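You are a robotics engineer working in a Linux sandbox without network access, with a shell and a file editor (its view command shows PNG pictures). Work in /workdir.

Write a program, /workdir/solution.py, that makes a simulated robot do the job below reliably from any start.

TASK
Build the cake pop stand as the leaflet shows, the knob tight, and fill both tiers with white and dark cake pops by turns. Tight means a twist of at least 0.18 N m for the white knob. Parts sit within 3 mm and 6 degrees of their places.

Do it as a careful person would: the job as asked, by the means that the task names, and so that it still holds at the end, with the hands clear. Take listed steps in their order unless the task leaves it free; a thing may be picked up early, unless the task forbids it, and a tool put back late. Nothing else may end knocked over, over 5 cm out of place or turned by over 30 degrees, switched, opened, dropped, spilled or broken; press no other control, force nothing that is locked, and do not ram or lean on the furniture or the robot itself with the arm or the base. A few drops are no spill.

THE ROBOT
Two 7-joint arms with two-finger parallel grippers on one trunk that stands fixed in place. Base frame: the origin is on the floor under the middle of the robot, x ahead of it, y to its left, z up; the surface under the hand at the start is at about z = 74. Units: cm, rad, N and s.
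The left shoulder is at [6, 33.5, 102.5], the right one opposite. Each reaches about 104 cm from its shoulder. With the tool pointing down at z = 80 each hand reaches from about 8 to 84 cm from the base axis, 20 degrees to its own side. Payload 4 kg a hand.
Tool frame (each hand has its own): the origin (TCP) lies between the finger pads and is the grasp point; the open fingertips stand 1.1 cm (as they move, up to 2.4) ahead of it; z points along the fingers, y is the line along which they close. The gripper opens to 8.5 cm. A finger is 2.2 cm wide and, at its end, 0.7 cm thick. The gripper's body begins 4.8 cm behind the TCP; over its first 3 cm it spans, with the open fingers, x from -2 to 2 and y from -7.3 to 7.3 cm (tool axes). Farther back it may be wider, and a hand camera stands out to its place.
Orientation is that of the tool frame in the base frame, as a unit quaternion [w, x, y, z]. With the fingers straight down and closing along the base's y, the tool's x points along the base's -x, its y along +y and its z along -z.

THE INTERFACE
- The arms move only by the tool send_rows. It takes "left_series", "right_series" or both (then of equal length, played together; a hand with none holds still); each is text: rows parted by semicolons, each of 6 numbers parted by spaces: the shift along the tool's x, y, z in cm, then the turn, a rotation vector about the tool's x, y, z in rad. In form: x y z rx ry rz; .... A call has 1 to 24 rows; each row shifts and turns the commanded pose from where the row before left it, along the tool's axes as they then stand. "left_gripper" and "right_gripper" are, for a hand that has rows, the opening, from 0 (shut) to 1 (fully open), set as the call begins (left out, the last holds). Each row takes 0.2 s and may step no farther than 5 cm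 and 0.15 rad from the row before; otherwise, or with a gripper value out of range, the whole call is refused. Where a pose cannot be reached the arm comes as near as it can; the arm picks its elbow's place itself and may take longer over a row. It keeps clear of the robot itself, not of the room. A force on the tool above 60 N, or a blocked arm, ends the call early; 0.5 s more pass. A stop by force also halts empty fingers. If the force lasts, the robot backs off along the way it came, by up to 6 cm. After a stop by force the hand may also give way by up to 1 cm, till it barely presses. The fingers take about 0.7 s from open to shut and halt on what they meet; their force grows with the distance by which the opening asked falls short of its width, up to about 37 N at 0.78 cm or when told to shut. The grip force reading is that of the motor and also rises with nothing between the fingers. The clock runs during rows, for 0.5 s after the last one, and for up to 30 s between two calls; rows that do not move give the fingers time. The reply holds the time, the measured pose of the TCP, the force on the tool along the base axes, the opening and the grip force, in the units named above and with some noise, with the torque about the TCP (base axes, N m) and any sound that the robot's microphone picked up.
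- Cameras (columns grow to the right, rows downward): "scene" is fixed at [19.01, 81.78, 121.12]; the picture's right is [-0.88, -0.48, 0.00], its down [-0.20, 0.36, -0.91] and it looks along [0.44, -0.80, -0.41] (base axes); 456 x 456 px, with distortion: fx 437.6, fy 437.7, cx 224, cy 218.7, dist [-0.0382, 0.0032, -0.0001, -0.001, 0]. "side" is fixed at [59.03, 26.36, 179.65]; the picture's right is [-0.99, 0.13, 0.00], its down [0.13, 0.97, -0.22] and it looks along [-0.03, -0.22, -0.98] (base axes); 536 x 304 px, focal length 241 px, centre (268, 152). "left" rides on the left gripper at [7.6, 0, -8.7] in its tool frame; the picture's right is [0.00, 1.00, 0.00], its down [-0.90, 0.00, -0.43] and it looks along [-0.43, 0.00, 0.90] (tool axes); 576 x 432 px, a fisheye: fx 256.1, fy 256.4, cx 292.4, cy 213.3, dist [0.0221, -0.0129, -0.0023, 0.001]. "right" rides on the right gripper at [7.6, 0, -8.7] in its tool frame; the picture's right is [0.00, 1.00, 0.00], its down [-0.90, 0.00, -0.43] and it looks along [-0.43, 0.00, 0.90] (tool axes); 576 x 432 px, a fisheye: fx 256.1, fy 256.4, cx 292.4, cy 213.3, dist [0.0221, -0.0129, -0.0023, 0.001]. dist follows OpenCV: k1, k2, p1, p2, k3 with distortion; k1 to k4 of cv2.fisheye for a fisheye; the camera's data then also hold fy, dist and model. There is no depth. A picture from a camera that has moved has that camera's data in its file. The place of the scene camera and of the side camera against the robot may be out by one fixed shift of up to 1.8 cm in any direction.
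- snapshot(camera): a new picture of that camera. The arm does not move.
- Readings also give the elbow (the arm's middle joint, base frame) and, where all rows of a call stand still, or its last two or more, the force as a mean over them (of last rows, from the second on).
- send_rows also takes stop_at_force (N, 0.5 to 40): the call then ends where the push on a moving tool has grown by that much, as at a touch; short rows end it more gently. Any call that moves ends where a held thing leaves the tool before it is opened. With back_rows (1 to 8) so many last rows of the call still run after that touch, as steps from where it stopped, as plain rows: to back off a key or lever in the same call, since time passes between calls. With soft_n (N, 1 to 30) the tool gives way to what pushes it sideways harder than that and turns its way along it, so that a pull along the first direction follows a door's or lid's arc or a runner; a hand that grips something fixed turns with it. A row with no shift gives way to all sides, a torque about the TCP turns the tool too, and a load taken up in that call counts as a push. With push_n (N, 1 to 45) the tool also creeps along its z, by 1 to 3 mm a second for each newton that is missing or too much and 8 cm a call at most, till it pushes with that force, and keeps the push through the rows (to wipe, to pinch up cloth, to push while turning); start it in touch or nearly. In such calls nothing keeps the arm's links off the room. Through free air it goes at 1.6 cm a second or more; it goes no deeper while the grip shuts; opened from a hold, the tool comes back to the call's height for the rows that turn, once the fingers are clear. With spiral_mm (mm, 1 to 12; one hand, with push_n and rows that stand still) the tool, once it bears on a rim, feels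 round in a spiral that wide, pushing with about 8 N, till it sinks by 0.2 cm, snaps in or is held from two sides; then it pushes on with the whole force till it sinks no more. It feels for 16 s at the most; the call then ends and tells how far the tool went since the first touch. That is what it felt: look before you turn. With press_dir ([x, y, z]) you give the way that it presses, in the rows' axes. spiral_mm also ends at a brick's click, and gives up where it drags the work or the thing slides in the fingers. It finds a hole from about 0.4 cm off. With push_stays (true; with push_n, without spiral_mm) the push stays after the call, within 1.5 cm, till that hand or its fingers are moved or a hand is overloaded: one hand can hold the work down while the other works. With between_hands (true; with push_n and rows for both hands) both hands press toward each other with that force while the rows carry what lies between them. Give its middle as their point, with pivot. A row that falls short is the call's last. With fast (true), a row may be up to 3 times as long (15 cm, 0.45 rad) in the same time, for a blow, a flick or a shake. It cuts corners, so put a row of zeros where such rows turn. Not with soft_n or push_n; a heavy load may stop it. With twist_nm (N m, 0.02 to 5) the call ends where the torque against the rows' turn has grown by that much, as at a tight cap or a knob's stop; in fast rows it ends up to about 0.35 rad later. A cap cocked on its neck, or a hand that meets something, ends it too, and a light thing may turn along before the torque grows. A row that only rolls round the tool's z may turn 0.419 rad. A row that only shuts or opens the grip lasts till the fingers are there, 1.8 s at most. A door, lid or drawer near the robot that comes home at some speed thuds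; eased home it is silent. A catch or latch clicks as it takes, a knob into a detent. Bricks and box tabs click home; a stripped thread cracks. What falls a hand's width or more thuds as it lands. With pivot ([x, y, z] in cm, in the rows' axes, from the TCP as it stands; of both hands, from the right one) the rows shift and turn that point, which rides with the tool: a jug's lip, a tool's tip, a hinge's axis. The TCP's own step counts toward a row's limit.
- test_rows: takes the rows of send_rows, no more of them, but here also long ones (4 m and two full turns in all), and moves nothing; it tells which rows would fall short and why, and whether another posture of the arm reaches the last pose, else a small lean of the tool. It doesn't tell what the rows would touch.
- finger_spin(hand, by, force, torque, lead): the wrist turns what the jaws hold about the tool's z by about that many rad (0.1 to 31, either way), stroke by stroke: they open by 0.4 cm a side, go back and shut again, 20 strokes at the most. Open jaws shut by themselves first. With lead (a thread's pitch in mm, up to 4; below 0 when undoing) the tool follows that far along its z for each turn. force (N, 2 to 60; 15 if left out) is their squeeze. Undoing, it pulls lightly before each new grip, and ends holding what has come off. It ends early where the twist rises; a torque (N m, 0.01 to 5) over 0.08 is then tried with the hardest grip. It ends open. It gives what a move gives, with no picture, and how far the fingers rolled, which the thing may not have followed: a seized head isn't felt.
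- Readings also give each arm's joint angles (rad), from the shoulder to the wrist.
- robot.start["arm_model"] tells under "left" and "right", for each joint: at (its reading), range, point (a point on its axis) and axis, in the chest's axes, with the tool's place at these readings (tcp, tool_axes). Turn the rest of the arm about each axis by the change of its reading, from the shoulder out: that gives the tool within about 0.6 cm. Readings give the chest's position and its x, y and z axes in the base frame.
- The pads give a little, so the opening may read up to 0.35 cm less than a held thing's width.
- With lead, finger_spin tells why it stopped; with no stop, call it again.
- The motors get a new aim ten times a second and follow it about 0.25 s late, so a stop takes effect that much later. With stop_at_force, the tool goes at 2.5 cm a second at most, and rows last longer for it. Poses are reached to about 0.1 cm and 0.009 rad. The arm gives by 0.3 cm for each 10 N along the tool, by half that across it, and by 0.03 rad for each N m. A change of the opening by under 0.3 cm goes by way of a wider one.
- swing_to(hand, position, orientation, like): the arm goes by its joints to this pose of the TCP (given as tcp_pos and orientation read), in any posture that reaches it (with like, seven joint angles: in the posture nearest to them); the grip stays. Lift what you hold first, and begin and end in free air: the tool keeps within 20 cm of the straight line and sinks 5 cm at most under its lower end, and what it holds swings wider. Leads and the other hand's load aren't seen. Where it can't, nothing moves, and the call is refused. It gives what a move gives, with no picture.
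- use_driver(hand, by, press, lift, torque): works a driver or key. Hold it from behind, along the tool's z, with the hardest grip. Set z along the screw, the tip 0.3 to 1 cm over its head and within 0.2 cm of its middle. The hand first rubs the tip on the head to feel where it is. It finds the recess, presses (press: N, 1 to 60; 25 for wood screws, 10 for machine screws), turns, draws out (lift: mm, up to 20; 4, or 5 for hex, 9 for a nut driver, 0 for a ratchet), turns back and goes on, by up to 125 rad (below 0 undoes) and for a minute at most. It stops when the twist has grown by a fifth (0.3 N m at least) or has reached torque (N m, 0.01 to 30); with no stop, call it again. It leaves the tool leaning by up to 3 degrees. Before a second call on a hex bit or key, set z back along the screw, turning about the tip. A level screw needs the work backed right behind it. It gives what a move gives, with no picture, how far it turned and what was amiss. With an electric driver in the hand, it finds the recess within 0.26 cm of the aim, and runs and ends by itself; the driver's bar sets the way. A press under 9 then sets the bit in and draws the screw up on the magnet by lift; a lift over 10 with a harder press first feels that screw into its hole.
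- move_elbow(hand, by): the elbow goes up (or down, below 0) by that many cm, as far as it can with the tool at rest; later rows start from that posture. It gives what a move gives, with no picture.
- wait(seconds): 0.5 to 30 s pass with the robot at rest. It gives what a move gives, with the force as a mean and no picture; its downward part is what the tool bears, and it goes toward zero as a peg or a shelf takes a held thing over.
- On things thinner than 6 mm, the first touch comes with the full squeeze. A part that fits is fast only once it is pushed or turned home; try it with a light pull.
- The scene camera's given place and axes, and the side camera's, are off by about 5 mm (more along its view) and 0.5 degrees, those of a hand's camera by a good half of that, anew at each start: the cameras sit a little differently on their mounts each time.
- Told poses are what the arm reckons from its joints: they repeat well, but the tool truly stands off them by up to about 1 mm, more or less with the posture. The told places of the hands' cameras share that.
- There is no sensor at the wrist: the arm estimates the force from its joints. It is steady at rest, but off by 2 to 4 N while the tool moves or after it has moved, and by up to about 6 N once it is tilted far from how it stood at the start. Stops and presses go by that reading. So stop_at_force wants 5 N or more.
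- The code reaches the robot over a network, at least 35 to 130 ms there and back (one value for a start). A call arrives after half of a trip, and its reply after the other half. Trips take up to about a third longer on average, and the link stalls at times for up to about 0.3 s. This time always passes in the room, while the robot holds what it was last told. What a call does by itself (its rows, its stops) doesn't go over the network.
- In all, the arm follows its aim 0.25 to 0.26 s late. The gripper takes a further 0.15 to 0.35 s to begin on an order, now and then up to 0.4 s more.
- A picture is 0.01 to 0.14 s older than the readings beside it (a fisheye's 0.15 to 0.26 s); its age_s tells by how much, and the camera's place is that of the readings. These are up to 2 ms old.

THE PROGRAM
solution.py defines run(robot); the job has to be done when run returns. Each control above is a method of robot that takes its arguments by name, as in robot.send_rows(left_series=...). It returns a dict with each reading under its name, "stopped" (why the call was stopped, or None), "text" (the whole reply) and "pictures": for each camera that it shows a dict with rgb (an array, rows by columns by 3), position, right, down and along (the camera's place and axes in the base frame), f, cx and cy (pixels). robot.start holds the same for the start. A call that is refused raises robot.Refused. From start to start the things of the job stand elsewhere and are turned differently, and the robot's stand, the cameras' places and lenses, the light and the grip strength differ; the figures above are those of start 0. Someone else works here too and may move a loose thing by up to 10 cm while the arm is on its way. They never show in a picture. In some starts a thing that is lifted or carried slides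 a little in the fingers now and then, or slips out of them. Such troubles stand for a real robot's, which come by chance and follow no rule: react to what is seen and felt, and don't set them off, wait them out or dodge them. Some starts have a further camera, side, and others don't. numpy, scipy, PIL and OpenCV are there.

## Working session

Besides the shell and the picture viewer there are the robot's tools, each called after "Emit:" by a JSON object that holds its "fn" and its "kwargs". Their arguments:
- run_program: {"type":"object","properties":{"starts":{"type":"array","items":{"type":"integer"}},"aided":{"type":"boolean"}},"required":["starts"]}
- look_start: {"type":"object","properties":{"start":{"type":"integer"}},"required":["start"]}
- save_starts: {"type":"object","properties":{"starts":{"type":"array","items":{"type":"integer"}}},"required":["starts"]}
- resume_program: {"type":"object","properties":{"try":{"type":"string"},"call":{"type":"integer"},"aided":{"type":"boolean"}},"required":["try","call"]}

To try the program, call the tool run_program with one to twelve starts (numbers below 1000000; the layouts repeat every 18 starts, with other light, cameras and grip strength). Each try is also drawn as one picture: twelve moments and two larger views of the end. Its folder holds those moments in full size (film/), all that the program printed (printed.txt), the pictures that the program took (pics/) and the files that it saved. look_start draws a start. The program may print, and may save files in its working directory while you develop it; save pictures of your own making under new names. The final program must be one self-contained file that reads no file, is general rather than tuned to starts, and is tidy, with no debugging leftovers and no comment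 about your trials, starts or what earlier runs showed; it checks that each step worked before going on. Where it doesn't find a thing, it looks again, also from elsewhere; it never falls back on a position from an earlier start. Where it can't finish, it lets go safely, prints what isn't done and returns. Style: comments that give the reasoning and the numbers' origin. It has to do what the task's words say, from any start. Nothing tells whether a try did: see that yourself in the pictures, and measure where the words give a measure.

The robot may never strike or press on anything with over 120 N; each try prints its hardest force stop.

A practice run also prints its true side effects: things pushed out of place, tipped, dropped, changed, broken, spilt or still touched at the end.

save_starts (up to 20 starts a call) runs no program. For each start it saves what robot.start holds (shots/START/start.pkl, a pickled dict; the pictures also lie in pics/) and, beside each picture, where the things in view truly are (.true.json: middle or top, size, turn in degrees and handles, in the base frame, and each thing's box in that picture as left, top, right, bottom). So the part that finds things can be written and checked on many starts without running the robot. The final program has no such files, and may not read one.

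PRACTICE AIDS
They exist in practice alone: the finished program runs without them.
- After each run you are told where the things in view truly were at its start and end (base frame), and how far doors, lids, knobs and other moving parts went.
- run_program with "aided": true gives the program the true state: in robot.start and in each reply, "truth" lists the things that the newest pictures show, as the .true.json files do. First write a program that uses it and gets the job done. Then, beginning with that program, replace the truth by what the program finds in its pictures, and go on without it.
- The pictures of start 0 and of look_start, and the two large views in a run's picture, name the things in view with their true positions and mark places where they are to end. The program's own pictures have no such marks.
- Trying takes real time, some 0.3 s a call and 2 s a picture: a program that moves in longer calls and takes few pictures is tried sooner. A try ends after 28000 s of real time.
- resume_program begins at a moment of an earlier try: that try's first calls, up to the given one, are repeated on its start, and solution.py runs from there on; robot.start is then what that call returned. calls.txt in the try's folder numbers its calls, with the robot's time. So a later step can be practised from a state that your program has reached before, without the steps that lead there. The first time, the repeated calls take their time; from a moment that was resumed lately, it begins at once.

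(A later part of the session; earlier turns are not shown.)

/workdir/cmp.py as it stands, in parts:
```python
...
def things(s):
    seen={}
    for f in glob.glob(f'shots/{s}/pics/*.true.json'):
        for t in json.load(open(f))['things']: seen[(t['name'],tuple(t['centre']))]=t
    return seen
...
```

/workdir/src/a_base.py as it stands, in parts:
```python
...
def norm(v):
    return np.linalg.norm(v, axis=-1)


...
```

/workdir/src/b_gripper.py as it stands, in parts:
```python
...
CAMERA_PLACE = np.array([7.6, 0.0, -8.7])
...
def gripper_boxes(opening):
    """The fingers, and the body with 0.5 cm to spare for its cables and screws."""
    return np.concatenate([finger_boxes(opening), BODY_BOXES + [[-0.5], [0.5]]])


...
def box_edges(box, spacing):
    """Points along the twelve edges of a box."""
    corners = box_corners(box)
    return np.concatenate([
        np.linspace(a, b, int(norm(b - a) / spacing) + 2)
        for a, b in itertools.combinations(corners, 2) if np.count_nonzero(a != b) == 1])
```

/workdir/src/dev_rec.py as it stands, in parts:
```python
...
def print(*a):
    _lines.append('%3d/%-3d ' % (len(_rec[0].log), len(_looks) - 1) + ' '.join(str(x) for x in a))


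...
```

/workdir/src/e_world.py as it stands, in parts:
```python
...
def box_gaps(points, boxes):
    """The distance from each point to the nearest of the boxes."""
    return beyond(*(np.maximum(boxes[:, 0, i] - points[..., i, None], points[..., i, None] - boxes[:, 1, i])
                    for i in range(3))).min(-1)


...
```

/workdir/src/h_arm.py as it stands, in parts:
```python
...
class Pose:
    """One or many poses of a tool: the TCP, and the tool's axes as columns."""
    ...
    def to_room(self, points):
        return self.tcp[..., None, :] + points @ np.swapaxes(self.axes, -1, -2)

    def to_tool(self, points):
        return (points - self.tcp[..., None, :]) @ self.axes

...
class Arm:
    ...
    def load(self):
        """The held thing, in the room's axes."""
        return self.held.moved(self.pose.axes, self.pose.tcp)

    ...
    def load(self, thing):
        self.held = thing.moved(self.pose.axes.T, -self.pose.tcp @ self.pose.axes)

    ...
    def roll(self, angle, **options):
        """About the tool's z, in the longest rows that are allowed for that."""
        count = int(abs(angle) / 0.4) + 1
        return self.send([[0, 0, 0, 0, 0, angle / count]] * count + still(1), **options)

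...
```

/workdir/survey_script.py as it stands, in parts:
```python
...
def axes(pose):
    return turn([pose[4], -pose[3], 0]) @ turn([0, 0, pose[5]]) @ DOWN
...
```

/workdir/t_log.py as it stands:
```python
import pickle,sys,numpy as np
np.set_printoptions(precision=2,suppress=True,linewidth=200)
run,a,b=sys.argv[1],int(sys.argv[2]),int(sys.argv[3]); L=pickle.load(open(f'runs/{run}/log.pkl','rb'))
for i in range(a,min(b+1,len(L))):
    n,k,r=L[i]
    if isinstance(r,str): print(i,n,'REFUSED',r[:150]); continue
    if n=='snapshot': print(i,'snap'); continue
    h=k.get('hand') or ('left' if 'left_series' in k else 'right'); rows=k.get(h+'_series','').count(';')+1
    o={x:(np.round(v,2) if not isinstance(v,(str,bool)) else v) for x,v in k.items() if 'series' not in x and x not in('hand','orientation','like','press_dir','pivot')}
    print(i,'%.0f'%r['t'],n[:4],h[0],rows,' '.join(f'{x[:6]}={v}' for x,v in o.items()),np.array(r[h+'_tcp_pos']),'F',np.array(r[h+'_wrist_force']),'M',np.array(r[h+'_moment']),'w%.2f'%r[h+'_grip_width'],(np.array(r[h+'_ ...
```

```bash
cd /workdir && export OMP_NUM_THREADS=1; python3 - <<'E'
import pickle,glob
L=pickle.load(open('/workdir/runs/017_start70/log.pkl','rb'))
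for i in (118,119,120,121,122): print(i,[(t['centre'],t['tilt']) for t in L[i][2]['truth'] if 'collar' in t['name']],L[i][2]['left_grasp_force'],[l for l in L[i][2]['text'].split('\n') if 'sound' in l or 'hear' in l])
keys={}
for f in sorted(glob.glob('/workdir/runs/017*/log.pkl')):
    for i,(n,k,r) in enumerate(pickle.load(open(f,'rb'))):
        if isinstance(r,dict):
            for x in r:
                if not x.startswith(('left_','right_')): keys.setdefault(x,[]).append((f[-10:-8],i,r[x]))
for x,v in keys.items(): print(x,len(v),str(v[:3])[:260] if len(v)<200 else '')
E
grep -h "slid?\|loose?" runs/017_start*/dev.txt | wc -l; grep -H "loose?" runs/017_start*/dev.txt | cut -c15-140 | head -20
```

```text
118 [([41.1, 31.3, 74.6], 0)] 0.1 []
119 [([41.0, 31.3, 74.7], 0)] 22.0 []
120 [([41.4, 31.2, 74.6], 0)] 16.1 []
121 [([41.4, 31.2, 74.6], 0)] 16.3 []
122 [([41.4, 31.2, 74.6], 0)] 16.5 []
stopped 7913 
text 7913 
t 5744 
chest position 5744 
chest axes 5744 
truth 7913 
pictures 7913 
arm_model 12 [('63', 0, {'left': {'at': [-0.65502, 0.56933, -1.63537, 1.53432, 0.5688, 1.63607, 2.19196], 'range': [[-3.05433, 3.05433], [-2.19911, 2.19911], [-3.05433, 3.05433], [0.03491, 2.53073], [-3.05433, 3.05433], [-2.04204, 2.04204], [-3.05433, 3.05433]], 'point': [
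wall 7901 
left joints allow a turn about the tool's z of 3549 
taken 2169 
right joints allow a turn about the tool's z of 2113 
stopped in row 8 (left hand) 18 [('63', 92, "the force on the tool changed by as much as was asked; the commanded pose now lies on the row's line, as far along as the tool got"), ('63', 211, "the force on the tool changed by as much as was asked; the commanded pose now lies on the row's line
the left tool went since the first touch 9 [('63', 93, [-0.01, 0.04, -0.24]), ('64', 138, [0.01, 0.0, -0.16]), ('66', 76, [0.16, 0.41, -1.1])]
stopped in row 8 (right hand) 17 [('63', 133, "the force on the tool changed by as much as was asked; the commanded pose now lies on the row's line, as far along as the tool got"), ('64', 179, "the force on the tool changed by as much as was asked; the commanded pose now lies on the row's lin
stopped in row 5 (left hand) 9 [('63', 142, "the force on the tool changed by as much as was asked; the commanded pose now lies on the row's line, as far along as the tool got"), ('64', 188, "the force on the tool changed by as much as was asked; the commanded pose now lies on the row's lin
fingers rolled 35 [('63', 154, 12.008), ('63', 155, 12.008), ('63', 156, 11.327)]
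strokes 35 [('63', 154, 5), ('63', 155, 5), ('63', 156, 7)]
right hand out of reach, approached as far as the arm can 54 [('63', 178, 'row 3 (row 3: the arm would meet the other arm; short by 0.4 cm and 0.0 rad)'), ('63', 179, 'row 1 (row 1: the arm would meet the other arm; short by 2.3 cm and 0.087 rad)'), ('63', 180, 'row 1 (row 1: the arm would meet the other arm; short by 1
stopped in row 7 (left hand) 24 [('63', 197, "the force on the tool changed by as much as was asked; the commanded pose now lies on the row's line, as far along as the tool got"), ('63', 218, "the force on the tool changed by as much as was asked; the commanded pose now lies on the row's lin
stopped in row 12 (left hand) 13 [('63', 200, "the force on the tool changed by as much as was asked; the commanded pose now lies on the row's line, as far along as the tool got"), ('63', 214, "the force on the tool changed by as much as was asked; the commanded pose now lies on the row's lin
stopped in row 6 (left hand) 8 [('63', 204, "the force on the tool changed by as much as was asked; the commanded pose now lies on the row's line, as far along as the tool got"), ('63', 658, "the force on the tool changed by as much as was asked; the commanded pose now lies on the row's lin
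stopped in row 9 (left hand) 11 [('63', 207, "the force on the tool changed by as much as was asked; the commanded pose now lies on the row's line, as far along as the tool got"), ('72', 370, "the force on the tool changed by as much as was asked; the commanded pose now lies on the row's lin
stopped in row 16 (left hand) 10 [('63', 260, "the force on the tool changed by as much as was asked; the commanded pose now lies on the row's line, as far along as the tool got"), ('64', 345, "the force on the tool changed by as much as was asked; the commanded pose now lies on the row's lin
stopped in row 11 (left hand) 12 [('63', 407, "the force on the tool changed by as much as was asked; the commanded pose now lies on the row's line, as far along as the tool got"), ('63', 414, "the force on the tool changed by as much as was asked; the commanded pose now lies on the row's lin
stopped in row 10 (right hand) 4 [('63', 530, "the force on the tool changed by as much as was asked; the commanded pose now lies on the row's line, as far along as the tool got"), ('64', 785, "the force on the tool changed by as much as was asked; the commanded pose now lies on the row's lin
stopped in row 12 (right hand) 9 [('63', 533, "the force on the tool changed by as much as was asked; the commanded pose now lies on the row's line, as far along as the tool got"), ('64', 781, "the force on the tool changed by as much as was asked; the commanded pose now lies on the row's lin
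stopped in row 11 (right hand) 6 [('63', 537, "the force on the tool changed by as much as was asked; the commanded pose now lies on the row's line, as far along as the tool got"), ('66', 312, "the force on the tool changed by as much as was asked; the commanded pose now lies on the row's lin
stopped in row 17 (left hand) 34 [('63', 604, "the force on the tool changed by as much as was asked; the commanded pose now lies on the row's line, as far along as the tool got"), ('63', 623, "the force on the tool changed by as much as was asked; the commanded pose now lies on the row's lin
stopped in row 10 (left hand) 9 [('63', 654, "the force on the tool changed by as much as was asked; the commanded pose now lies on the row's line, as far along as the tool got"), ('63', 661, "the force on the tool changed by as much as was asked; the commanded pose now lies on the row's lin
stopped in row 17 (right hand) 24 [('63', 749, "the force on the tool changed by as much as was asked; the commanded pose now lies on the row's line, as far along as the tool got"), ('69', 207, "the force on the tool changed by as much as was asked; the commanded pose now lies on the row's lin
stopped in row 18 (right hand) 16 [('63', 793, "the force on the tool changed by as much as was asked; the commanded pose now lies on the row's line, as far along as the tool got"), ('63', 841, "the force on the tool changed by as much as was asked; the commanded pose now lies on the row's lin
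left hand out of reach, approached as far as the arm can 6 [('64', 37, 'row 6 (row 6: joint 6 at its end (1 is at the shoulder); short by 1.4 cm and 0.07 rad)'), ('64', 68, 'row 9 (row 9: joint 6 at its end (1 is at the shoulder); short by 0.7 cm and 0.035 rad)'), ('68', 37, 'row 8 (row 8: joint 6 at its end (1 is at 
stopped in row 4 (left hand) 6 [('64', 137, "the force on the tool changed by as much as was asked; the commanded pose now lies on the row's line, as far along as the tool got"), ('66', 76, 'it sank and bears again, or is held from two sides; the commanded pose is now the measured one'), ('
stopped in row 13 (left hand) 2 [('64', 405, "the force on the tool changed by as much as was asked; the commanded pose now lies on the row's line, as far along as the tool got"), ('64', 579, "the force on the tool changed by as much as was asked; the commanded pose now lies on the row's lin
stopped in row 14 (left hand) 1 [('64', 593, "the force on the tool changed by as much as was asked; the commanded pose now lies on the row's line, as far along as the tool got")]
stopped in row 18 (left hand) 16 [('64', 743, "the force on the tool changed by as much as was asked; the commanded pose now lies on the row's line, as far along as the tool got"), ('66', 213, "the force on the tool changed by as much as was asked; the commanded pose now lies on the row's lin
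stopped in row 9 (right hand) 6 [('64', 766, "the force on the tool changed by as much as was asked; the commanded pose now lies on the row's line, as far along as the tool got"), ('64', 829, "the force on the tool changed by as much as was asked; the commanded pose now lies on the row's lin
stopped in row 6 (right hand) 4 [('64', 772, "the force on the tool changed by as much as was asked; the commanded pose now lies on the row's line, as far along as the tool got"), ('67', 119, "the force on the tool changed by as much as was asked; the commanded pose now lies on the row's lin
stopped in row 7 (right hand) 12 [('64', 778, "the force on the tool changed by as much as was asked; the commanded pose now lies on the row's line, as far along as the tool got"), ('66', 152, "the force on the tool changed by as much as was asked; the commanded pose now lies on the row's lin
stopped in row 13 (right hand) 3 [('66', 305, "the force on the tool changed by as much as was asked; the commanded pose now lies on the row's line, as far along as the tool got"), ('72', 287, "the force on the tool changed by as much as was asked; the commanded pose now lies on the row's lin
stopped in row 16 (right hand) 4 [('69', 248, "the force on the tool changed by as much as was asked; the commanded pose now lies on the row's line, as far along as the tool got"), ('72', 601, "the force on the tool changed by as much as was asked; the commanded pose now lies on the row's lin
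stopped in row 2 (left hand) 4 [('70', 121, 'the held thing left the tool; the commanded pose is now the measured one'), ('72', 177, 'the torque grew by the amount asked; the commanded pose is now the measured one'), ('73', 173, 'the torque grew by the amount asked; the commanded pose is no
stopped in row 21 (right hand) 1 [('70', 391, "the force on the tool changed by as much as was asked; the commanded pose now lies on the row's line, as far along as the tool got")]
stopped in row 3 (left hand) 3 [('71', 169, 'the torque grew by the amount asked; the commanded pose is now the measured one'), ('73', 161, 'the torque grew by the amount asked; the commanded pose is now the measured one'), ('73', 165, 'the torque grew by the amount asked; the commanded pos
the left forearm leant on something, up to 9 N 3 [('73', 159, ''), ('73', 160, ''), ('73', 161, '')]
the left forearm leant on something, up to 5 N 1 [('73', 175, '')]
the left forearm leant on something, up to 6 N 1 [('73', 176, '')]
48
64/dev.txt:633/165    loose? [-0.13 -0.66 -0.    0.  ] [0.19 0.14 0.   0.06] 28 0.66 0.18
64/dev.txt:637/167    loose? [-0.02  0.05  0.    0.  ] [0.21 0.12 0.   0.06] 27 0.44 0.56
67/dev.txt:385/94     loose? [-0.11  0.4  -0.    0.  ] [0.05 0.22 0.   0.06] 25 0.56 -1.01
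69/dev.txt:456/117    loose? [ 0.2  -0.38  0.    0.  ] [0.1  0.22 0.   0.06] 29 0.56 0.54
70/dev.txt:573/149    loose? [0. 0. 0. 0.] [0.25 0.25 0.1  0.06] 0 0.00 0.00
72/dev.txt:428/101    loose? [-0.02 -0.55 -0.    0.  ] [0.16 0.17 0.   0.06] 28 0.61 -0.36
74/dev.txt:758/196    loose? [-0.02  0.02 -0.    0.  ] [0.02 0.23 0.   0.06] 28 0.46 0.27
75/dev.txt:464/126    loose? [-0.01 -0.02 -0.01  0.  ] [0.24 0.22 0.08 0.06] 1 0.12 -0.05
```

```bash
cd /workdir && export OMP_NUM_THREADS=1; cat > t_warn.py <<'E'
"""Warnings in replies, and true slides of held things."""
import pickle,glob,sys,numpy as np
from scipy.spatial.transform import Rotation as R
np.set_printoptions(precision=1,suppress=True)
for f in sorted(glob.glob(f'/workdir/runs/{sys.argv[1]}*/log.pkl')):
    L=pickle.load(open(f,'rb')); out=[]; last={}; lw=None
    for i,(n,k,r) in enumerate(L):
        if isinstance(r,str): out.append(f'{i} REFUSED {r[:80]}'); continue
        for x in r:
            if 'leant' in x or 'out of reach' in x or 'sound' in x or 'heard' in x:
                w=(x[:28] if 'reach' in x else x)+' '+str(r[x])[str(r[x]).find(':')+1:][:45]
                if w[:50]!=lw: out.append(f'{i} {w}')
                lw=w[:50]
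        if 't' not in r or 'stop_at_force' in k or 'push_n' in k or n=='finger_spin': 
            if 't' in r: last={}
            continue
        for h in('left','right'):
            if r[h+'_grasp_force']>12 and 0.2<r[h+'_grip_width']<3.6 and r.get('truth') and h+'_gripper' not in k:
                A=R.from_quat(np.roll(r[h+'_orientation'],-1)).as_matrix(); c=np.array(r[h+'_tcp_pos'])
                if h in last: t=min((t for t in r['truth'] if t['name']==last[h][0]),key=lambda t:np.linalg.norm((t['centre']-c)@A-last[h][1]),default=None)
                else: t=min(r['truth'],key=lambda t:np.linalg.norm(t['centre']-c-A[:,2]*2))
                if not t: continue
                p=(t['centre']-c)@A
                if h in last and 0.3<np.linalg.norm(p-last[h][1])<4: out.append(f"{i} slide {t['name'][:12]} {p-last[h][1]} g{-A[2]}")
                last[h]=(t['name'],p)
            elif h+'_gripper' in k or r[h+'_grasp_force']<5: last.pop(h,None)
    print(f.split('/')[-2][-4:],' | '.join(out)[:900])
E
python3 t_warn.py 017
```

```text
rt63 178 right hand out of reach, app  the arm would meet the other arm; short by 0 | 536 slide dark cake po [-0.3 -0.1  0.3] g[ 0.4 -0.2  0.9]
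rt64 37 left hand out of reach, appr  joint 6 at its end (1 is at the shoulder); s | 259 right hand out of reach, app  the arm would meet the other arm; short by 2 | 460 slide dark cake po [-0.6 -0.1 -0. ] g[-0.1 -0.3  0.9] | 567 slide white cake p [-0.4 -0.1  0.2] g[ 0.2 -0.4  0.9] | 641 slide white cake p [-0.4 -0.   0.1] g[-0.4  0.   0.9] | 759 slide white cake p [-0.   0.3 -0.1] g[-0.   0.6  0.8] | 928 slide dark cake po [-0.1  0.3 -0.1] g[ 0.9 -0.3  0.4]
rt66 83 slide upper tier [-0.1  0.1  0.3] g[-0.4  0.   0.9] | 194 right hand out of reach, app  the arm would meet the other arm; short by 1 | 248 slide dark cake po [ 0.1  0.6 -0.2] g[-0.2 -0.   1. ] | 315 slide white cake p [-0.5  0.8 -0.4] g[0.2 0.4 0.9] | 611 slide dark cake po [-0.2  0.7 -0.1] g[0.5 0.5 0.7]
rt67 165 right hand out of reach, app  the arm would meet the other arm; short by 1 | 424 slide dark cake po [0.  0.2 0.2] g[ 0.7 -0.   0.7]
rt68 37 left hand out of reach, appr  joint 6 at its end (1 is at the shoulder); s
rt69 37 left hand out of reach, appr  joint 6 at its end (1 is at the shoulder); s
rt70 37 left hand out of reach, appr  joint 6 at its end (1 is at the shoulder); s | 463 slide dark cake po [-0.3 -0.1 -0.2] g[-0.4 -0.   0.9] | 488 slide dark cake po [-0.4 -0.   0.2] g[-0.9 -0.3  0.4]
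rt71 202 right hand out of reach, app  the arm would meet the other arm; short by 2
rt72 202 right hand out of reach, app  the arm would meet the other arm; short by 1 | 309 slide dark cake po [-0.   0.4 -0.1] g[0. 0. 1.] | 365 slide white cake p [-0.  -0.5 -0. ] g[ 0.3 -0.3  0.9] | 390 slide white cake p [-0.3  0.1  0.2] g[0. 0. 1.] | 617 right hand out of reach, app  joint 7 at its end (1 is at the shoulder); s | 627 right hand out of reach, app  joint 6, 7 at its end (1 is at the shoulder) | 629 right hand out of reach, app  joint 7 at its end (1 is at the shoulder); s | 631 right hand out of reach, app  joint 6, 7 at its end (1 is at the shoulder) | 633 right hand out of reach, app  joint 7 at its end (1 is at the shoulder); s
rt73 159 the left forearm leant on something, up to 9 N  | 175 the left forearm leant on something, up to 5 N  | 176 the left forearm leant on something, up to 6 N  | 196 right hand out of reach, app  the arm would meet the other arm; short by 3 | 355 slide white cake p [-0.1 -0.3 -0.2] g[0.1 0.1 1. ]
rt74 223 right hand out of reach, app  the arm would meet the other arm; short by 1
rt75 37 left hand out of reach, appr  joint 6 at its end (1 is at the shoulder); s | 289 slide dark cake po [-0.  -0.4 -0.2] g[0. 0. 1.] | 305 slide dark cake po [ 0.  -0.3 -0.1] g[-0. -0.  1.] | 399 slide dark cake po [-0.4 -0.8 -0.5] g[ 0.2 -0.4  0.9]
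```

```bash
cd /workdir && export OMP_NUM_THREADS=1; python3 t_log.py 017_start63 175 183 j | cut -c1-230 | sed 's/F \[.*w/w/'; python3 - <<'E'
from dev import *
for run,i in(('017_start73',159),('017_start73',175),('017_start71',159),('017_start63',160)):
    r=pickle.load(open(f'runs/{run}/log.pkl','rb'))[i][2]; P={}
    for h in('left','right'): P[h]=Pose(r[h+'_tcp_pos'],Rotation.from_quat(np.roll(r[h+'_orientation'],-1)).as_matrix()); print(h,P[h].tcp,'x',P[h].axes[:,0],'z',P[h].ahead,'wrist',P[h].tcp-31*P[h].ahead,'elbow',r[h+'_elbow'],'cam',P[h].to_room(CAMERA_PLACE[None])[0],r[h+'_joint angles'])
    pts=P['left'].to_room(np.vstack([box_edges(b,1.) for b in gripper_boxes(4.7)])); print(run,i,'gap',box_gaps(P['right'].to_tool(pts),gripper_boxes(0.)).min())
E
ls runs/017_start73/film
```

```text
175 515 send l 8  [62.53 16.36 95.23] w4.73 [ 0.47  0.76  0.39  1.07 -0.25  1.36 -0.04] 
176 516 send l 2  [62.6  16.43 95.18] w4.73 [ 0.46  0.76  0.37  1.06 -0.25  1.37 -0.  ] 
177 519 send r 14  [48.97 18.82 83.58] w0.00 [ 1.03  1.03 -0.34  1.25  1.24  1.16  0.97] 
178 522 send r 24  [48.92 18.73 93.83] w0.00 [ 1.02  0.89 -0.38  1.18  1.15  1.27  1.15] 
179 523 send r 14  [49.14 18.77 94.05] w0.00 [ 1.02  0.89 -0.38  1.17  1.15  1.27  1.15] 
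180 524 send r 6 stop_a=20 [49.14 18.77 94.06] w0.00 [ 1.02  0.89 -0.38  1.17  1.15  1.27  1.15] 
181 528 swin r 1 positi=[ 40. -51. 105.] [ 39.98 -50.98 105.04] w0.00 [-0.32  0.19  0.21  1.64 -0.04  1.32  0.53] 
182 532 send l 10  [66.2   1.65 91.14] w4.73 [ 0.58  0.87  0.25  0.98 -0.21  1.14  0.16] 
183 533 send l 2 left_g=0.58 [66.24  1.6  91.13] w4.91 [ 0.59  0.87  0.25  0.98 -0.21  1.14  0.16] 
left [63.81 11.04 90.18] x [0.71 0.7  0.  ] z [-0.    0.01 -1.  ] wrist [ 63.82  10.84 121.18] elbow [32.58, 8.69, 124.21] cam [69.22 16.33 98.91] [0.763, 1.014, 1.054, 1.026, -0.827, 1.485, -0.7]
right [54.49 11.41 79.23] x [-0.69 -0.   -0.72] z [ 0.72 -0.01 -0.69] wrist [ 32.13  11.74 100.7 ] elbow [28.91, -6.6, 125.9] cam [42.95 11.5  79.77] [0.871, 0.984, -0.283, 1.587, 1.58, 0.876, 0.864]
017_start73 159 gap 6.451537298527806
left [63.93 10.92 90.15] x [0.63 0.77 0.01] z [ 0.    0.01 -1.  ] wrist [ 63.81  10.59 121.15] elbow [32.59, 8.7, 124.21] cam [68.71 16.71 98.93] [0.763, 1.014, 1.051, 1.025, -0.822, 1.48, -0.81]
right [54.49 11.43 79.22] x [-0.69 -0.   -0.72] z [ 0.72 -0.01 -0.69] wrist [ 32.08  11.74 100.63] elbow [28.93, -6.6, 125.88] cam [42.95 11.5  79.73] [0.871, 0.984, -0.283, 1.587, 1.58, 0.876, 0.862]
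017_start73 175 gap 6.26488096306035
left [62.14 16.6  89.91] x [0.39 0.92 0.02] z [ 0.02  0.01 -1.  ] wrist [ 61.43  16.21 120.9 ] elbow [31.3, 9.68, 126.8] cam [64.92 23.48 98.76] [0.77, 0.942, 1.068, 1.236, -0.798, 1.37, -0.939]
right [52.86 16.45 79.25] x [-0.68  0.02 -0.73] z [ 0.73  0.04 -0.68] wrist [ 30.26  15.25 100.44] elbow [27.61, -4.49, 124.7] cam [41.32 16.24 79.66] [0.939, 1.019, -0.284, 1.497, 1.553, 0.887, 0.864]
017_start71 159 gap 5.479871413559747
left [62.51 16.48 90.29] x [ 0.99  0.15 -0.  ] z [-0.    0.02 -1.  ] wrist [ 62.61  15.99 121.29] elbow [34.3, 23.81, 132.23] cam [70.05 17.51 98.98] [0.333, 0.784, 0.093, 1.147, -0.056, 1.222, -0.403]
right [53.31 18.39 79.24] x [-0.66  0.22 -0.72] z [ 0.71 -0.13 -0.69] wrist [ 31.23  22.28 100.65] elbow [27.11, -1.49, 120.79] cam [42.1  21.12 79.78] [0.995, 1.126, -0.307, 1.197, 1.314, 1.093, 0.939]
017_start63 160 gap 8.698523557115232
00_0s.png
01_27s.png
02_78s.png
03_101s.png
04_132s.png
05_194s.png
06_246s.png
07_482s.png
08_597s.png
09_747s.png
10_1033s.png
11_1116s.png
```

```bash
cd /workdir && python3 - <<'E'
import pickle,glob,numpy as np
np.set_printoptions(precision=1,suppress=True)
for f in sorted(glob.glob('/workdir/runs/017*/log.pkl')):
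    L=pickle.load(open(f,'rb')); I=[i for i,l in enumerate(L) if l[0]=='finger_spin']
    if not I: continue
    h=L[I[0]][1]['hand']; o='left' if h=='right' else 'right'
    print(f[-10:-8],h[0],' '.join('%s j3 %.1f j7 %.1f z%.2f|'%(np.array(L[i][2][h+'_elbow']).round(),L[i][2][h+'_joint angles'][2],L[i][2][h+'_joint angles'][6],L[i][2][h+'_tcp_pos'][2]) for i in [I[0]-1]+I[:3]+[I[2]+2]),'helper',np.array(L[I[0]][2][o+'_elbow']).round())
E
```

```text
63 l [ 35.  26. 132.] j3 -0.0 j7 -0.0 z90.36| [ 38.  33. 130.] j3 -0.6 j7 2.2 z90.24| [ 37.  32. 131.] j3 -0.5 j7 1.7 z90.21| [ 34.  22. 132.] j3 0.2 j7 -0.9 z90.27| [ 34.  23. 132.] j3 0.1 j7 -0.5 z90.33| helper [ 27.  -2. 121.]
64 l [ 35.  33. 133.] j3 -0.4 j7 -0.2 z90.33| [ 37.  37. 131.] j3 -0.7 j7 2.2 z90.29| [ 36.  34. 132.] j3 -0.5 j7 1.7 z90.38| [ 33.  27. 134.] j3 -0.0 j7 -0.0 z90.49| [ 32.  21. 133.] j3 0.4 j7 -0.3 z90.51| helper [ 24.  -2. 124.]
66 l [ 34.  29. 134.] j3 -0.2 j7 -0.1 z90.37| [ 36.  36. 132.] j3 -0.7 j7 2.2 z90.35| [ 35.  34. 133.] j3 -0.5 j7 1.7 z90.22| [ 33.  27. 134.] j3 -0.1 j7 0.2 z90.08| [ 31.  19. 134.] j3 0.5 j7 -0.2 z90.15| helper [ 30.  -6. 124.]
67 l [ 34.  29. 133.] j3 -0.1 j7 0.0 z90.37| [ 37.  37. 131.] j3 -0.6 j7 2.3 z90.17| [ 36.  35. 132.] j3 -0.5 j7 1.8 z90.11| [ 34.  28. 133.] j3 -0.1 j7 0.3 z89.94| [ 33.  20. 132.] j3 0.5 j7 -0.2 z89.99| helper [ 28.  -2. 122.]
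69 l [ 32.  19. 133.] j3 -0.1 j7 -0.1 z90.40| [ 36.  25. 130.] j3 -0.7 j7 2.2 z90.41| [ 35.  24. 132.] j3 -0.5 j7 1.7 z90.26| [ 30.  17. 133.] j3 0.1 j7 -0.7 z90.26| [ 30.  17. 133.] j3 0.1 j7 -0.5 z90.24| helper [ 31.  -5. 122.]
70 l [ 34.  25. 132.] j3 -0.4 j7 -0.1 z90.41| [ 38.  29. 130.] j3 -0.7 j7 2.2 z90.35| [ 36.  27. 131.] j3 -0.6 j7 1.8 z90.34| [ 35.  25. 132.] j3 -0.4 j7 1.3 z90.31| [ 33.  22. 133.] j3 -0.2 j7 0.3 z90.23| helper [ 27.  -2. 121.]
71 l [ 34.  26. 133.] j3 -0.0 j7 -0.0 z90.37| [ 37.  34. 130.] j3 -0.6 j7 2.2 z90.20| [ 37.  32. 131.] j3 -0.5 j7 1.7 z90.10| [ 35.  28. 133.] j3 -0.2 j7 0.8 z89.92| [ 32.  14. 130.] j3 0.8 j7 0.0 z89.91| helper [ 28.  -4. 125.]
72 l [ 34.  22. 132.] j3 -0.2 j7 -0.0 z90.42| [ 38.  27. 129.] j3 -0.7 j7 2.3 z90.33| [ 37.  26. 130.] j3 -0.5 j7 1.8 z90.19| [ 34.  21. 131.] j3 -0.1 j7 0.2 z90.26| [ 31.  14. 131.] j3 0.4 j7 -0.3 z90.23| helper [ 28.  -2. 121.]
73 l [ 34.  17. 129.] j3 0.4 j7 0.1 z90.38| [ 39.  28. 129.] j3 -0.5 j7 2.3 z90.27| [ 38.  27. 129.] j3 -0.4 j7 1.7 z90.17| [ 36.  22. 130.] j3 0.0 j7 -0.1 z90.08| [ 35.  21. 130.] j3 0.1 j7 -0.5 z90.14| helper [ 29.  -7. 126.]
74 l [ 36.  23. 130.] j3 -0.1 j7 -0.2 z90.36| [ 39.  29. 128.] j3 -0.6 j7 2.2 z90.27| [ 38.  28. 129.] j3 -0.4 j7 1.7 z90.17| [ 36.  23. 131.] j3 -0.1 j7 0.1 z90.16| [ 34.  16. 130.] j3 0.4 j7 -0.3 z90.18| helper [ 29.  -2. 120.]
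75 l [ 37.  17. 126.] j3 -0.4 j7 -0.2 z90.35| [ 38.  18. 125.] j3 -0.6 j7 2.3 z90.18| [ 37.  17. 126.] j3 -0.4 j7 1.7 z90.12| [ 34.  14. 127.] j3 -0.1 j7 0.1 z90.09| [ 32.  10. 126.] j3 0.3 j7 -0.4 z90.09| helper [ 32.  -9. 125.]
```

```bash
cd /workdir; wc -l src/*.py; cat src/a_base.py src/d_things.py
```

```text
    73 src/a_base.py
    56 src/b_gripper.py
   234 src/c_view.py
   331 src/d_things.py
    74 src/dev_rec.py
   105 src/e_world.py
   456 src/g_find.py
   203 src/h_arm.py
   316 src/i_plan.py
   569 src/j_job.py
  2417 total
import itertools

import cv2
import numpy as np
from scipy import ndimage
from scipy.spatial.transform import Rotation

UP = np.array([0.0, 0.0, 1.0])
DOWN = np.diag([-1.0, 1.0, -1.0])       # tool axes with the fingers straight down
TAU = 2 * np.pi


class Trouble(Exception):
    """A step didn't go as planned; the text tells what was seen or felt."""


def unit(v):
    v = np.asarray(v, float)
    return v / (np.linalg.norm(v, axis=-1, keepdims=True) + 1e-12)


def norm(v):
    return np.linalg.norm(v, axis=-1)


def dot(a, b):
    return np.sum(a * b, -1)


def turn(vector):
    shape = np.shape(vector)
    return Rotation.from_rotvec(np.array(vector, float).reshape(-1, 3)).as_matrix().reshape(shape + (3,))


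def turn_vector(matrix):
    return Rotation.from_matrix(matrix).as_rotvec()


def wrap(angle, period=TAU):
    return (angle + period / 2) % period - period / 2


def heading(angle):
    angle = np.asarray(angle, float)
    return np.stack([np.cos(angle), np.sin(angle), np.zeros_like(angle)], -1)


def bearing(v):
    v = np.asarray(v, float)
    return np.arctan2(v[..., 1], v[..., 0])


def angle_between(a, b):
    return np.arccos(np.clip(dot(unit(a), unit(b)), -1, 1))


def shortest_turn(a, b):
    """The smallest rotation that takes direction a to direction b."""
    return turn(unit(np.cross(a, b)) * angle_between(a, b)[..., None])


def across(axis):
    """Two unit vectors square to the axis and to each other."""
    first = unit(np.cross(axis, [0.0, 1.0, 0.0] if abs(axis[1]) < 0.9 else [1.0, 0.0, 0.0]))
    return first, np.cross(axis, first)


def at_height(p, z):
    return np.array([p[0], p[1], z], float)


def ramp(value, zero, one):
    return np.clip((value - zero) / (one - zero), 0, 1)


# ------------------------------------------------------------------ the things of the job
# All sizes are in cm, measured from pictures and by touch.

TABLE = 74.0
TRAY_HALF = np.array([10.0, 11.5])
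TRAY_FLOOR, TRAY_RIM = TABLE + 0.4, TABLE + 1.1
BLOCK_HALF = np.array([9.0, 12.2])
BLOCK_TOP = TABLE + 3.6
BLOCK_HOLES = np.array([[x, y] for x, ys in ((-7, (-7, 0, 7)), (0, (-10.5, -3.5, 3.5, 10.5)), (7, (-7, 0, 7)))
                        for y in ys])
FOOT_RADIUS, FOOT_TOP, FOOT_HOLE_RING = 9.5, TABLE + 2.8, 7.7
ROD_RADIUS, ROD_TOP = 0.4, TABLE + 13.5
TIER_RADIUS, TIER_HOLE_RING, HUB_HEIGHT = 5.2, 3.9, 2.0
HOLE_DEPTH, BLOCK_HOLE_DEPTH = 2.0, 3.05
BALL_RADIUS, STICK_RADIUS, STICK_LENGTH = 1.55, 0.2, 9.45      # length from the ball's centre
CUP_RADIUS, CUP_TOP = 5.0, TABLE + 12
COLOURS = ('white', 'dark')

# The parts in the leaflet's order, each with its radius where it is gripped and its height.
PARTS = {'column': (1.5, 4.0), 'tier': (1.4, 4.4), 'collar': (1.1, 1.2), 'knob': (1.45, 3.0)}
# How the small parts show, with their rounded edges: the edges of the top and the underside
# (distance from the top, radius), and the straight stretches of the side (from, to, radius).
# The knob is domed, and bulges near its top.
PROFILES = {'column': ((0, 1.43), (4.0, 1.45), [(0.3, 3.7, 1.5)]),
            'collar': ((0, 0.99), (1.2, 0.93), [(0.3, 0.9, 0.97)]),
            'knob': ((0.18, 1.1), (3.0, 1.22), [(0.7, 1.2, 1.42), (2.0, 2.8, 1.23)])}
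BORE_RADIUS = 0.47
NAMES = {'white': 'white cake pop', 'dark': 'dark cake pop', 'column': 'white column', 'tier': 'upper tier',
         'collar': 'brass collar', 'knob': 'white knob'}
# The height of each part's underside in the finished stand.
SEATS = dict(zip(PARTS, FOOT_TOP + np.cumsum([0] + [height for _, height in PARTS.values()])))
TIER_TOP = SEATS['collar'] - HUB_HEIGHT


def beyond(*overs):
    """The distance from a solid, given how far a point lies beyond faces that are square to each other."""
    return np.sqrt(sum(np.maximum(over, 0) ** 2 for over in overs)) + np.minimum(np.maximum.reduce(overs), 0)


def cylinder_gap(points, origin, axis, radius, length):
    offset = points - origin
    along = offset @ axis
    aside = np.sqrt(np.maximum(np.einsum('...i,...i', offset, offset) - along ** 2, 0))
    return beyond(aside - radius, abs(along - length / 2) - length / 2)


def beads(points, radius=0.0):
    """Spheres as rows of x, y, z and radius."""
    points = np.reshape(points, (-1, 3))
    return np.column_stack([points, np.full(len(points), radius)])


def rim(centre, axis, radius):
    return beads(circle(centre, axis, radius, int(7 * radius) + 4, None, 0).points)


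class Thing:
    """A part or a cake pop.

    origin is the middle of a part's top, or of a pop's ball.  axis runs from there through
    the thing, and points down once it is in place.  spoke points at one of the tier's holes.

    Like every obstacle it has gap(points), the distance to its faces, and beads(), spheres
    along its edges.  Two solids can only meet with an edge or corner of one of them.
    """

    def __init__(self, kind, origin, axis=-UP, spoke=None):
        self.kind, self.is_pop = kind, kind in COLOURS
        self.radius, self.length = (BALL_RADIUS, STICK_LENGTH) if self.is_pop else PARTS[kind]
        self.origin, self.axis = np.array(origin, float), unit(axis)
        if spoke is None:
            spoke = heading(0.0) if abs(self.axis[2]) > 0.985 else UP
        self.spoke = unit(spoke - self.axis * (spoke @ self.axis))

    def at(self, distance):
        return self.origin + np.multiply.outer(distance, self.axis)

    @property
    def end(self):
        return self.at(self.length)

    @property
    def upright(self):
        return self.axis[2] < -0.985

    @property
    def frame(self):
        return np.column_stack([self.spoke, np.cross(self.axis, self.spoke), self.axis])

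    def moved(self, rotation, shift):
        return Thing(self.kind, rotation @ self.origin + shift, rotation @ self.axis, rotation @ self.spoke)

    def nudged(self, values):
        """Shifted by values[:3] and turned about its origin by values[3:]."""
        rotation = turn(values[3:])
        return Thing(self.kind, self.origin + values[:3], rotation @ self.axis, rotation @ self.spoke)

    def holes(self):
        """The tier's four holes."""
        side = np.cross(self.axis, self.spoke)
        return self.at(HUB_HEIGHT) + TIER_HOLE_RING * np.array([self.spoke, side, -self.spoke, -side])

    def cylinders(self):
        """Each as its distance from the origin, its radius and its length."""
        if self.is_pop:
            return [(0, STICK_RADIUS, STICK_LENGTH)]
        disc = [(HUB_HEIGHT, TIER_RADIUS, self.length - HUB_HEIGHT)] * (self.kind == 'tier')
        return [(0, self.radius, self.length)] + disc

    def gap(self, points):
        gaps = [cylinder_gap(points, self.at(start), self.axis, *size) for start, *size in self.cylinders()]
        return np.minimum.reduce(gaps + [norm(points - self.origin) - BALL_RADIUS] * self.is_pop)

    def beads(self):
        if self.is_pop:
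            stick = beads(self.at(np.linspace(1.8, STICK_LENGTH - STICK_RADIUS, 9)), STICK_RADIUS)
            return np.vstack([beads(self.origin, BALL_RADIUS), stick])
        return np.vstack([rim(self.at(start + share * length), self.axis, radius)
                          for start, radius, length in self.cylinders() for share in (0, 0.5, 1)])

    def outline(self, view):
        if self.is_pop:
            return self.ball_edges(view) + self.stick_edges(view)
        if self.kind == 'tier':
            return self.tier_edges(view)
        top, underside, stretches = PROFILES[self.kind]
        brass = self.kind == 'collar'
        cue = (YELLOW, 1) if brass else (ANY, 0)
        edges = []
        for (distance, radius), outward in ((top, -self.axis), (underside, self.axis)):
            centre = self.at(distance)
            face_shows = (view.position - centre) @ outward > 0
            edge = circle(centre, self.axis, radius, 24, *cue)
            # Between a face and the wall brass looks all alike, but white differs by its shade.
            edges.append(edge.only(edge.facing(view) != face_shows if brass else edge.facing(view) | face_shows))
            # The knob is closed at its top, and light falls through the short collar.
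            dark_bore = self.kind == 'column' or self.kind == 'knob' and distance > 1
            edges.append(circle(centre, self.axis, BORE_RADIUS, 12, LIGHT, -1).only(face_shows and dark_bore))
        steep = abs(unit(self.origin - view.position) @ self.axis) > 0.95
        for start, stop, radius in stretches:
            sides = flanks(self.at(start), self.at(stop), radius, view, 2 + int(2.5 * (stop - start)), *cue)
            edges += [side.only(not steep) for side in sides]
        return edges

    def tier_edges(self, view):
        face = self.at(HUB_HEIGHT)
        edges = wood_rim(lambda *cue: circle(face, self.axis, TIER_RADIUS, 48, *cue), view)
        edges += [hole_edge(hole, -self.axis) for hole in self.holes()]
        return edges + [circle(self.origin, self.axis, BORE_RADIUS, 12, LIGHT, -1)]

    def ball_edges(self, view):
        cue = (WARM, 0) if self.kind == 'white' else (SOLID, -1)
        return [ball_outline(self.origin, BALL_RADIUS, view, 48, *cue)]

    def stick_edges(self, view):
        edges = flanks(self.at(2.2), self.at(STICK_LENGTH - 0.4), STICK_RADIUS, view, 14, LIGHT, 1)
        for edge in edges:
            edge.only(~over_balls(edge.points, self.origin, view))
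        return edges

    def tip_edges(self, view):
        """The last of the stick, white against the wood."""
        end = circle(self.end, self.axis, STICK_RADIUS, 16, WARM, -1)
        return [end.only(end.facing(view)), *flanks(self.at(STICK_LENGTH - 2.5), self.at(STICK_LENGTH - 0.2),
                                                    STICK_RADIUS, view, 6, WARM, -1)]


def over_balls(points, centres, view):
    """Which points show within the outline of one of these balls, whose swirl would mislead."""
    sights = np.reshape(centres, (-1, 3)) - view.position
    return np.any(unit(points - view.position) @ unit(sights).T > np.cos(1.2 * BALL_RADIUS / norm(sights)), -1)


def wood_rim(make, view):
    """The top edge of a wooden thing: against the table, or against its own darker wall."""
    far, near = make(WARM, 1), make(LIGHT, 1)
    return [far.only(~far.facing(view)), near.only(near.facing(view))]


def hole_edge(hole, up=UP):
    # A hole is countersunk; its dark part shows 0.33 cm in radius, just under the surface.
    return circle(hole - 0.09 * up, up, 0.33, 12, LIGHT, -1)


class Slab:
    """Something flat on the table: its middle (x, y) and its turn about the vertical."""

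    def __init__(self, x, y, yaw):
        self.values = np.array([x, y, yaw], float)
        self.middle, self.yaw = np.array([x, y, 0.0]), yaw
        self.axes = turn(UP * yaw)

    def centre(self, z):
        return at_height(self.middle, z)

    def point(self, xy, z):
        return self.middle + np.asarray(xy, float) @ self.axes[:, :2].T + z * UP

    def local(self, points):
        return ((points - self.middle) @ self.axes)[..., :2]

    def box_gap(self, points, half, top):
        x, y = np.moveaxis(abs(self.local(points)) - half, -1, 0)
        return beyond(x, y, points[..., 2] - top)

    def border(self, half, z):
        corners = self.point(half * np.array([[1, 1], [1, -1], [-1, -1], [-1, 1], [1, 1]]), z)
        return beads([np.linspace(a, b, 20, endpoint=False) for a, b in zip(corners, corners[1:])])

    def sides(self, half, z, channel, sign):
        edges = []
        for out in np.array([[1, 0], [0, 1], [-1, 0], [0, -1]]):
            along = out[::-1] * (half - 1.5)
            edges.append(line(self.point(out * half - along, z), self.point(out * half + along, z),
                              self.axes[:, :2] @ out, 16, channel, sign))
        return edges


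class Foot(Slab):
    def holes(self):
        return self.point(FOOT_HOLE_RING * heading(np.pi / 2 + np.arange(6) * TAU / 6)[:, :2], FOOT_TOP)

    def gap(self, points):
        return cylinder_gap(points, self.centre(FOOT_TOP), -UP, FOOT_RADIUS, 20)

    def beads(self):
        return rim(self.centre(FOOT_TOP), UP, FOOT_RADIUS)

    def outline(self, view):
        edges = wood_rim(lambda *cue: circle(self.centre(FOOT_TOP), UP, FOOT_RADIUS, 48, *cue), view)
        return edges + [hole_edge(hole) for hole in self.holes()]


class Rod(Foot):
    def gap(self, points):
        return cylinder_gap(points, self.centre(ROD_TOP), -UP, ROD_RADIUS, 20)

    def beads(self):
        return beads([self.centre(z) for z in np.linspace(FOOT_TOP, ROD_TOP - 0.25, 14)], ROD_RADIUS)


class Block(Slab):
    def holes(self):
        return self.point(BLOCK_HOLES, BLOCK_TOP)

    def gap(self, points):
        return self.box_gap(points, BLOCK_HALF, BLOCK_TOP)

    def beads(self):
        return self.border(BLOCK_HALF, BLOCK_TOP)

    def outline(self, view):
        edges = [edge for i in range(4)
                 for edge in wood_rim(lambda *cue: self.sides(BLOCK_HALF, BLOCK_TOP, *cue)[i], view)]
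        return edges + [hole_edge(hole) for hole in self.holes()]


class Tray(Slab):
    def gap(self, points):
        hollow = np.minimum(-self.box_gap(points, TRAY_HALF - 0.5, 1000), points[..., 2] - TRAY_FLOOR)
        return np.maximum(self.box_gap(points, TRAY_HALF, TRAY_RIM), hollow)

    def beads(self):
        return np.vstack([self.border(TRAY_HALF - inset, TRAY_RIM) for inset in (0, 0.5)])

    def outline(self, view):
        return [edge.only(~edge.facing(view)) for edge in self.sides(TRAY_HALF, TRAY_RIM, LIGHT, -1)]


class Leaflet(Slab):
    """An A3 card that leans back by 30 degrees; the middle is that of its lower edge."""
    HALF_WIDTH, HEIGHT, LEAN = 21.0, 30.5, np.pi / 6

    def __init__(self, x, y, yaw):
        super().__init__(x, y, yaw)
        self.card = self.axes @ turn([0, self.LEAN, 0])     # x: into the card, y: left, z: up the card

    def printed(self, left, up):
        return self.middle + TABLE * UP + self.card @ [0, left, up]

    def gap(self, points):
        """The card counts as solid from its face back, and as 0.5 cm larger than it is."""
        into, left, up = np.moveaxis((points - self.printed(0, 0)) @ self.card, -1, 0)
        return beyond(-into, abs(left) - self.HALF_WIDTH, up - self.HEIGHT) - 0.5

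    def beads(self):
        return beads([self.printed(side * self.HALF_WIDTH, up) for side in (1, -1) for up in range(31)], 0.5)

    def outline(self, view):
        # The view from above is a brown disc; the stand beside it ends in a flatter arc.
        disc = circle(self.printed(-10.1, 5.1), self.card[:, 0], 3.4, 24, WARM, 1)
        arc = circle(self.printed(10.0, 5.6), self.card[:, 0], 3.9, 36, WARM, 1)
        return [disc, arc.only(arc.outward @ self.card[:, 2] < -0.7)]


class Cup(Slab):
    """It stands at the edge of the pictures, so it counts as 0.5 cm wider than it is."""

    def gap(self, points):
        return cylinder_gap(points, self.centre(CUP_TOP), -UP, CUP_RADIUS + 0.5, 20)

    def beads(self):
        return rim(self.centre(CUP_TOP), UP, CUP_RADIUS + 0.5)

    def outline(self, view):
        top = circle(self.centre(CUP_TOP), UP, CUP_RADIUS, 36, WARM, -1)
        sides = flanks(self.centre(TABLE + 4), self.centre(CUP_TOP - 1), CUP_RADIUS - 0.2, view, 10, WARM, -1)
        return [top.only(~top.facing(view)), *sides]


class Bench:
    """The table, the wall behind it, and the next table to the right with other people's things."""

    def gap(self, points):
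        return np.minimum.reduce([points[..., 2] - TABLE, 98 - points[..., 0],
                                  beyond(points[..., 1] + 60, points[..., 2] - (TABLE + 25))])

    def beads(self):
        return beads([])


def fit_slab(slab, views, spread=(0.5, 0.5, 0.04), reaches=(6, 4, 2.5, 2)):
    fit = Fit(views, lambda values, view: type(slab)(*values).outline(view), slab.values, spread, reaches)
    return type(slab)(*fit.values), fit


def fit_thing(thing, views, spread, reaches=(6, 4, 2.5, 2)):
    fit = Fit(views, lambda values, view: thing.nudged(values).outline(view), np.zeros(6), spread, reaches)
    return thing.nudged(fit.values), fit
```

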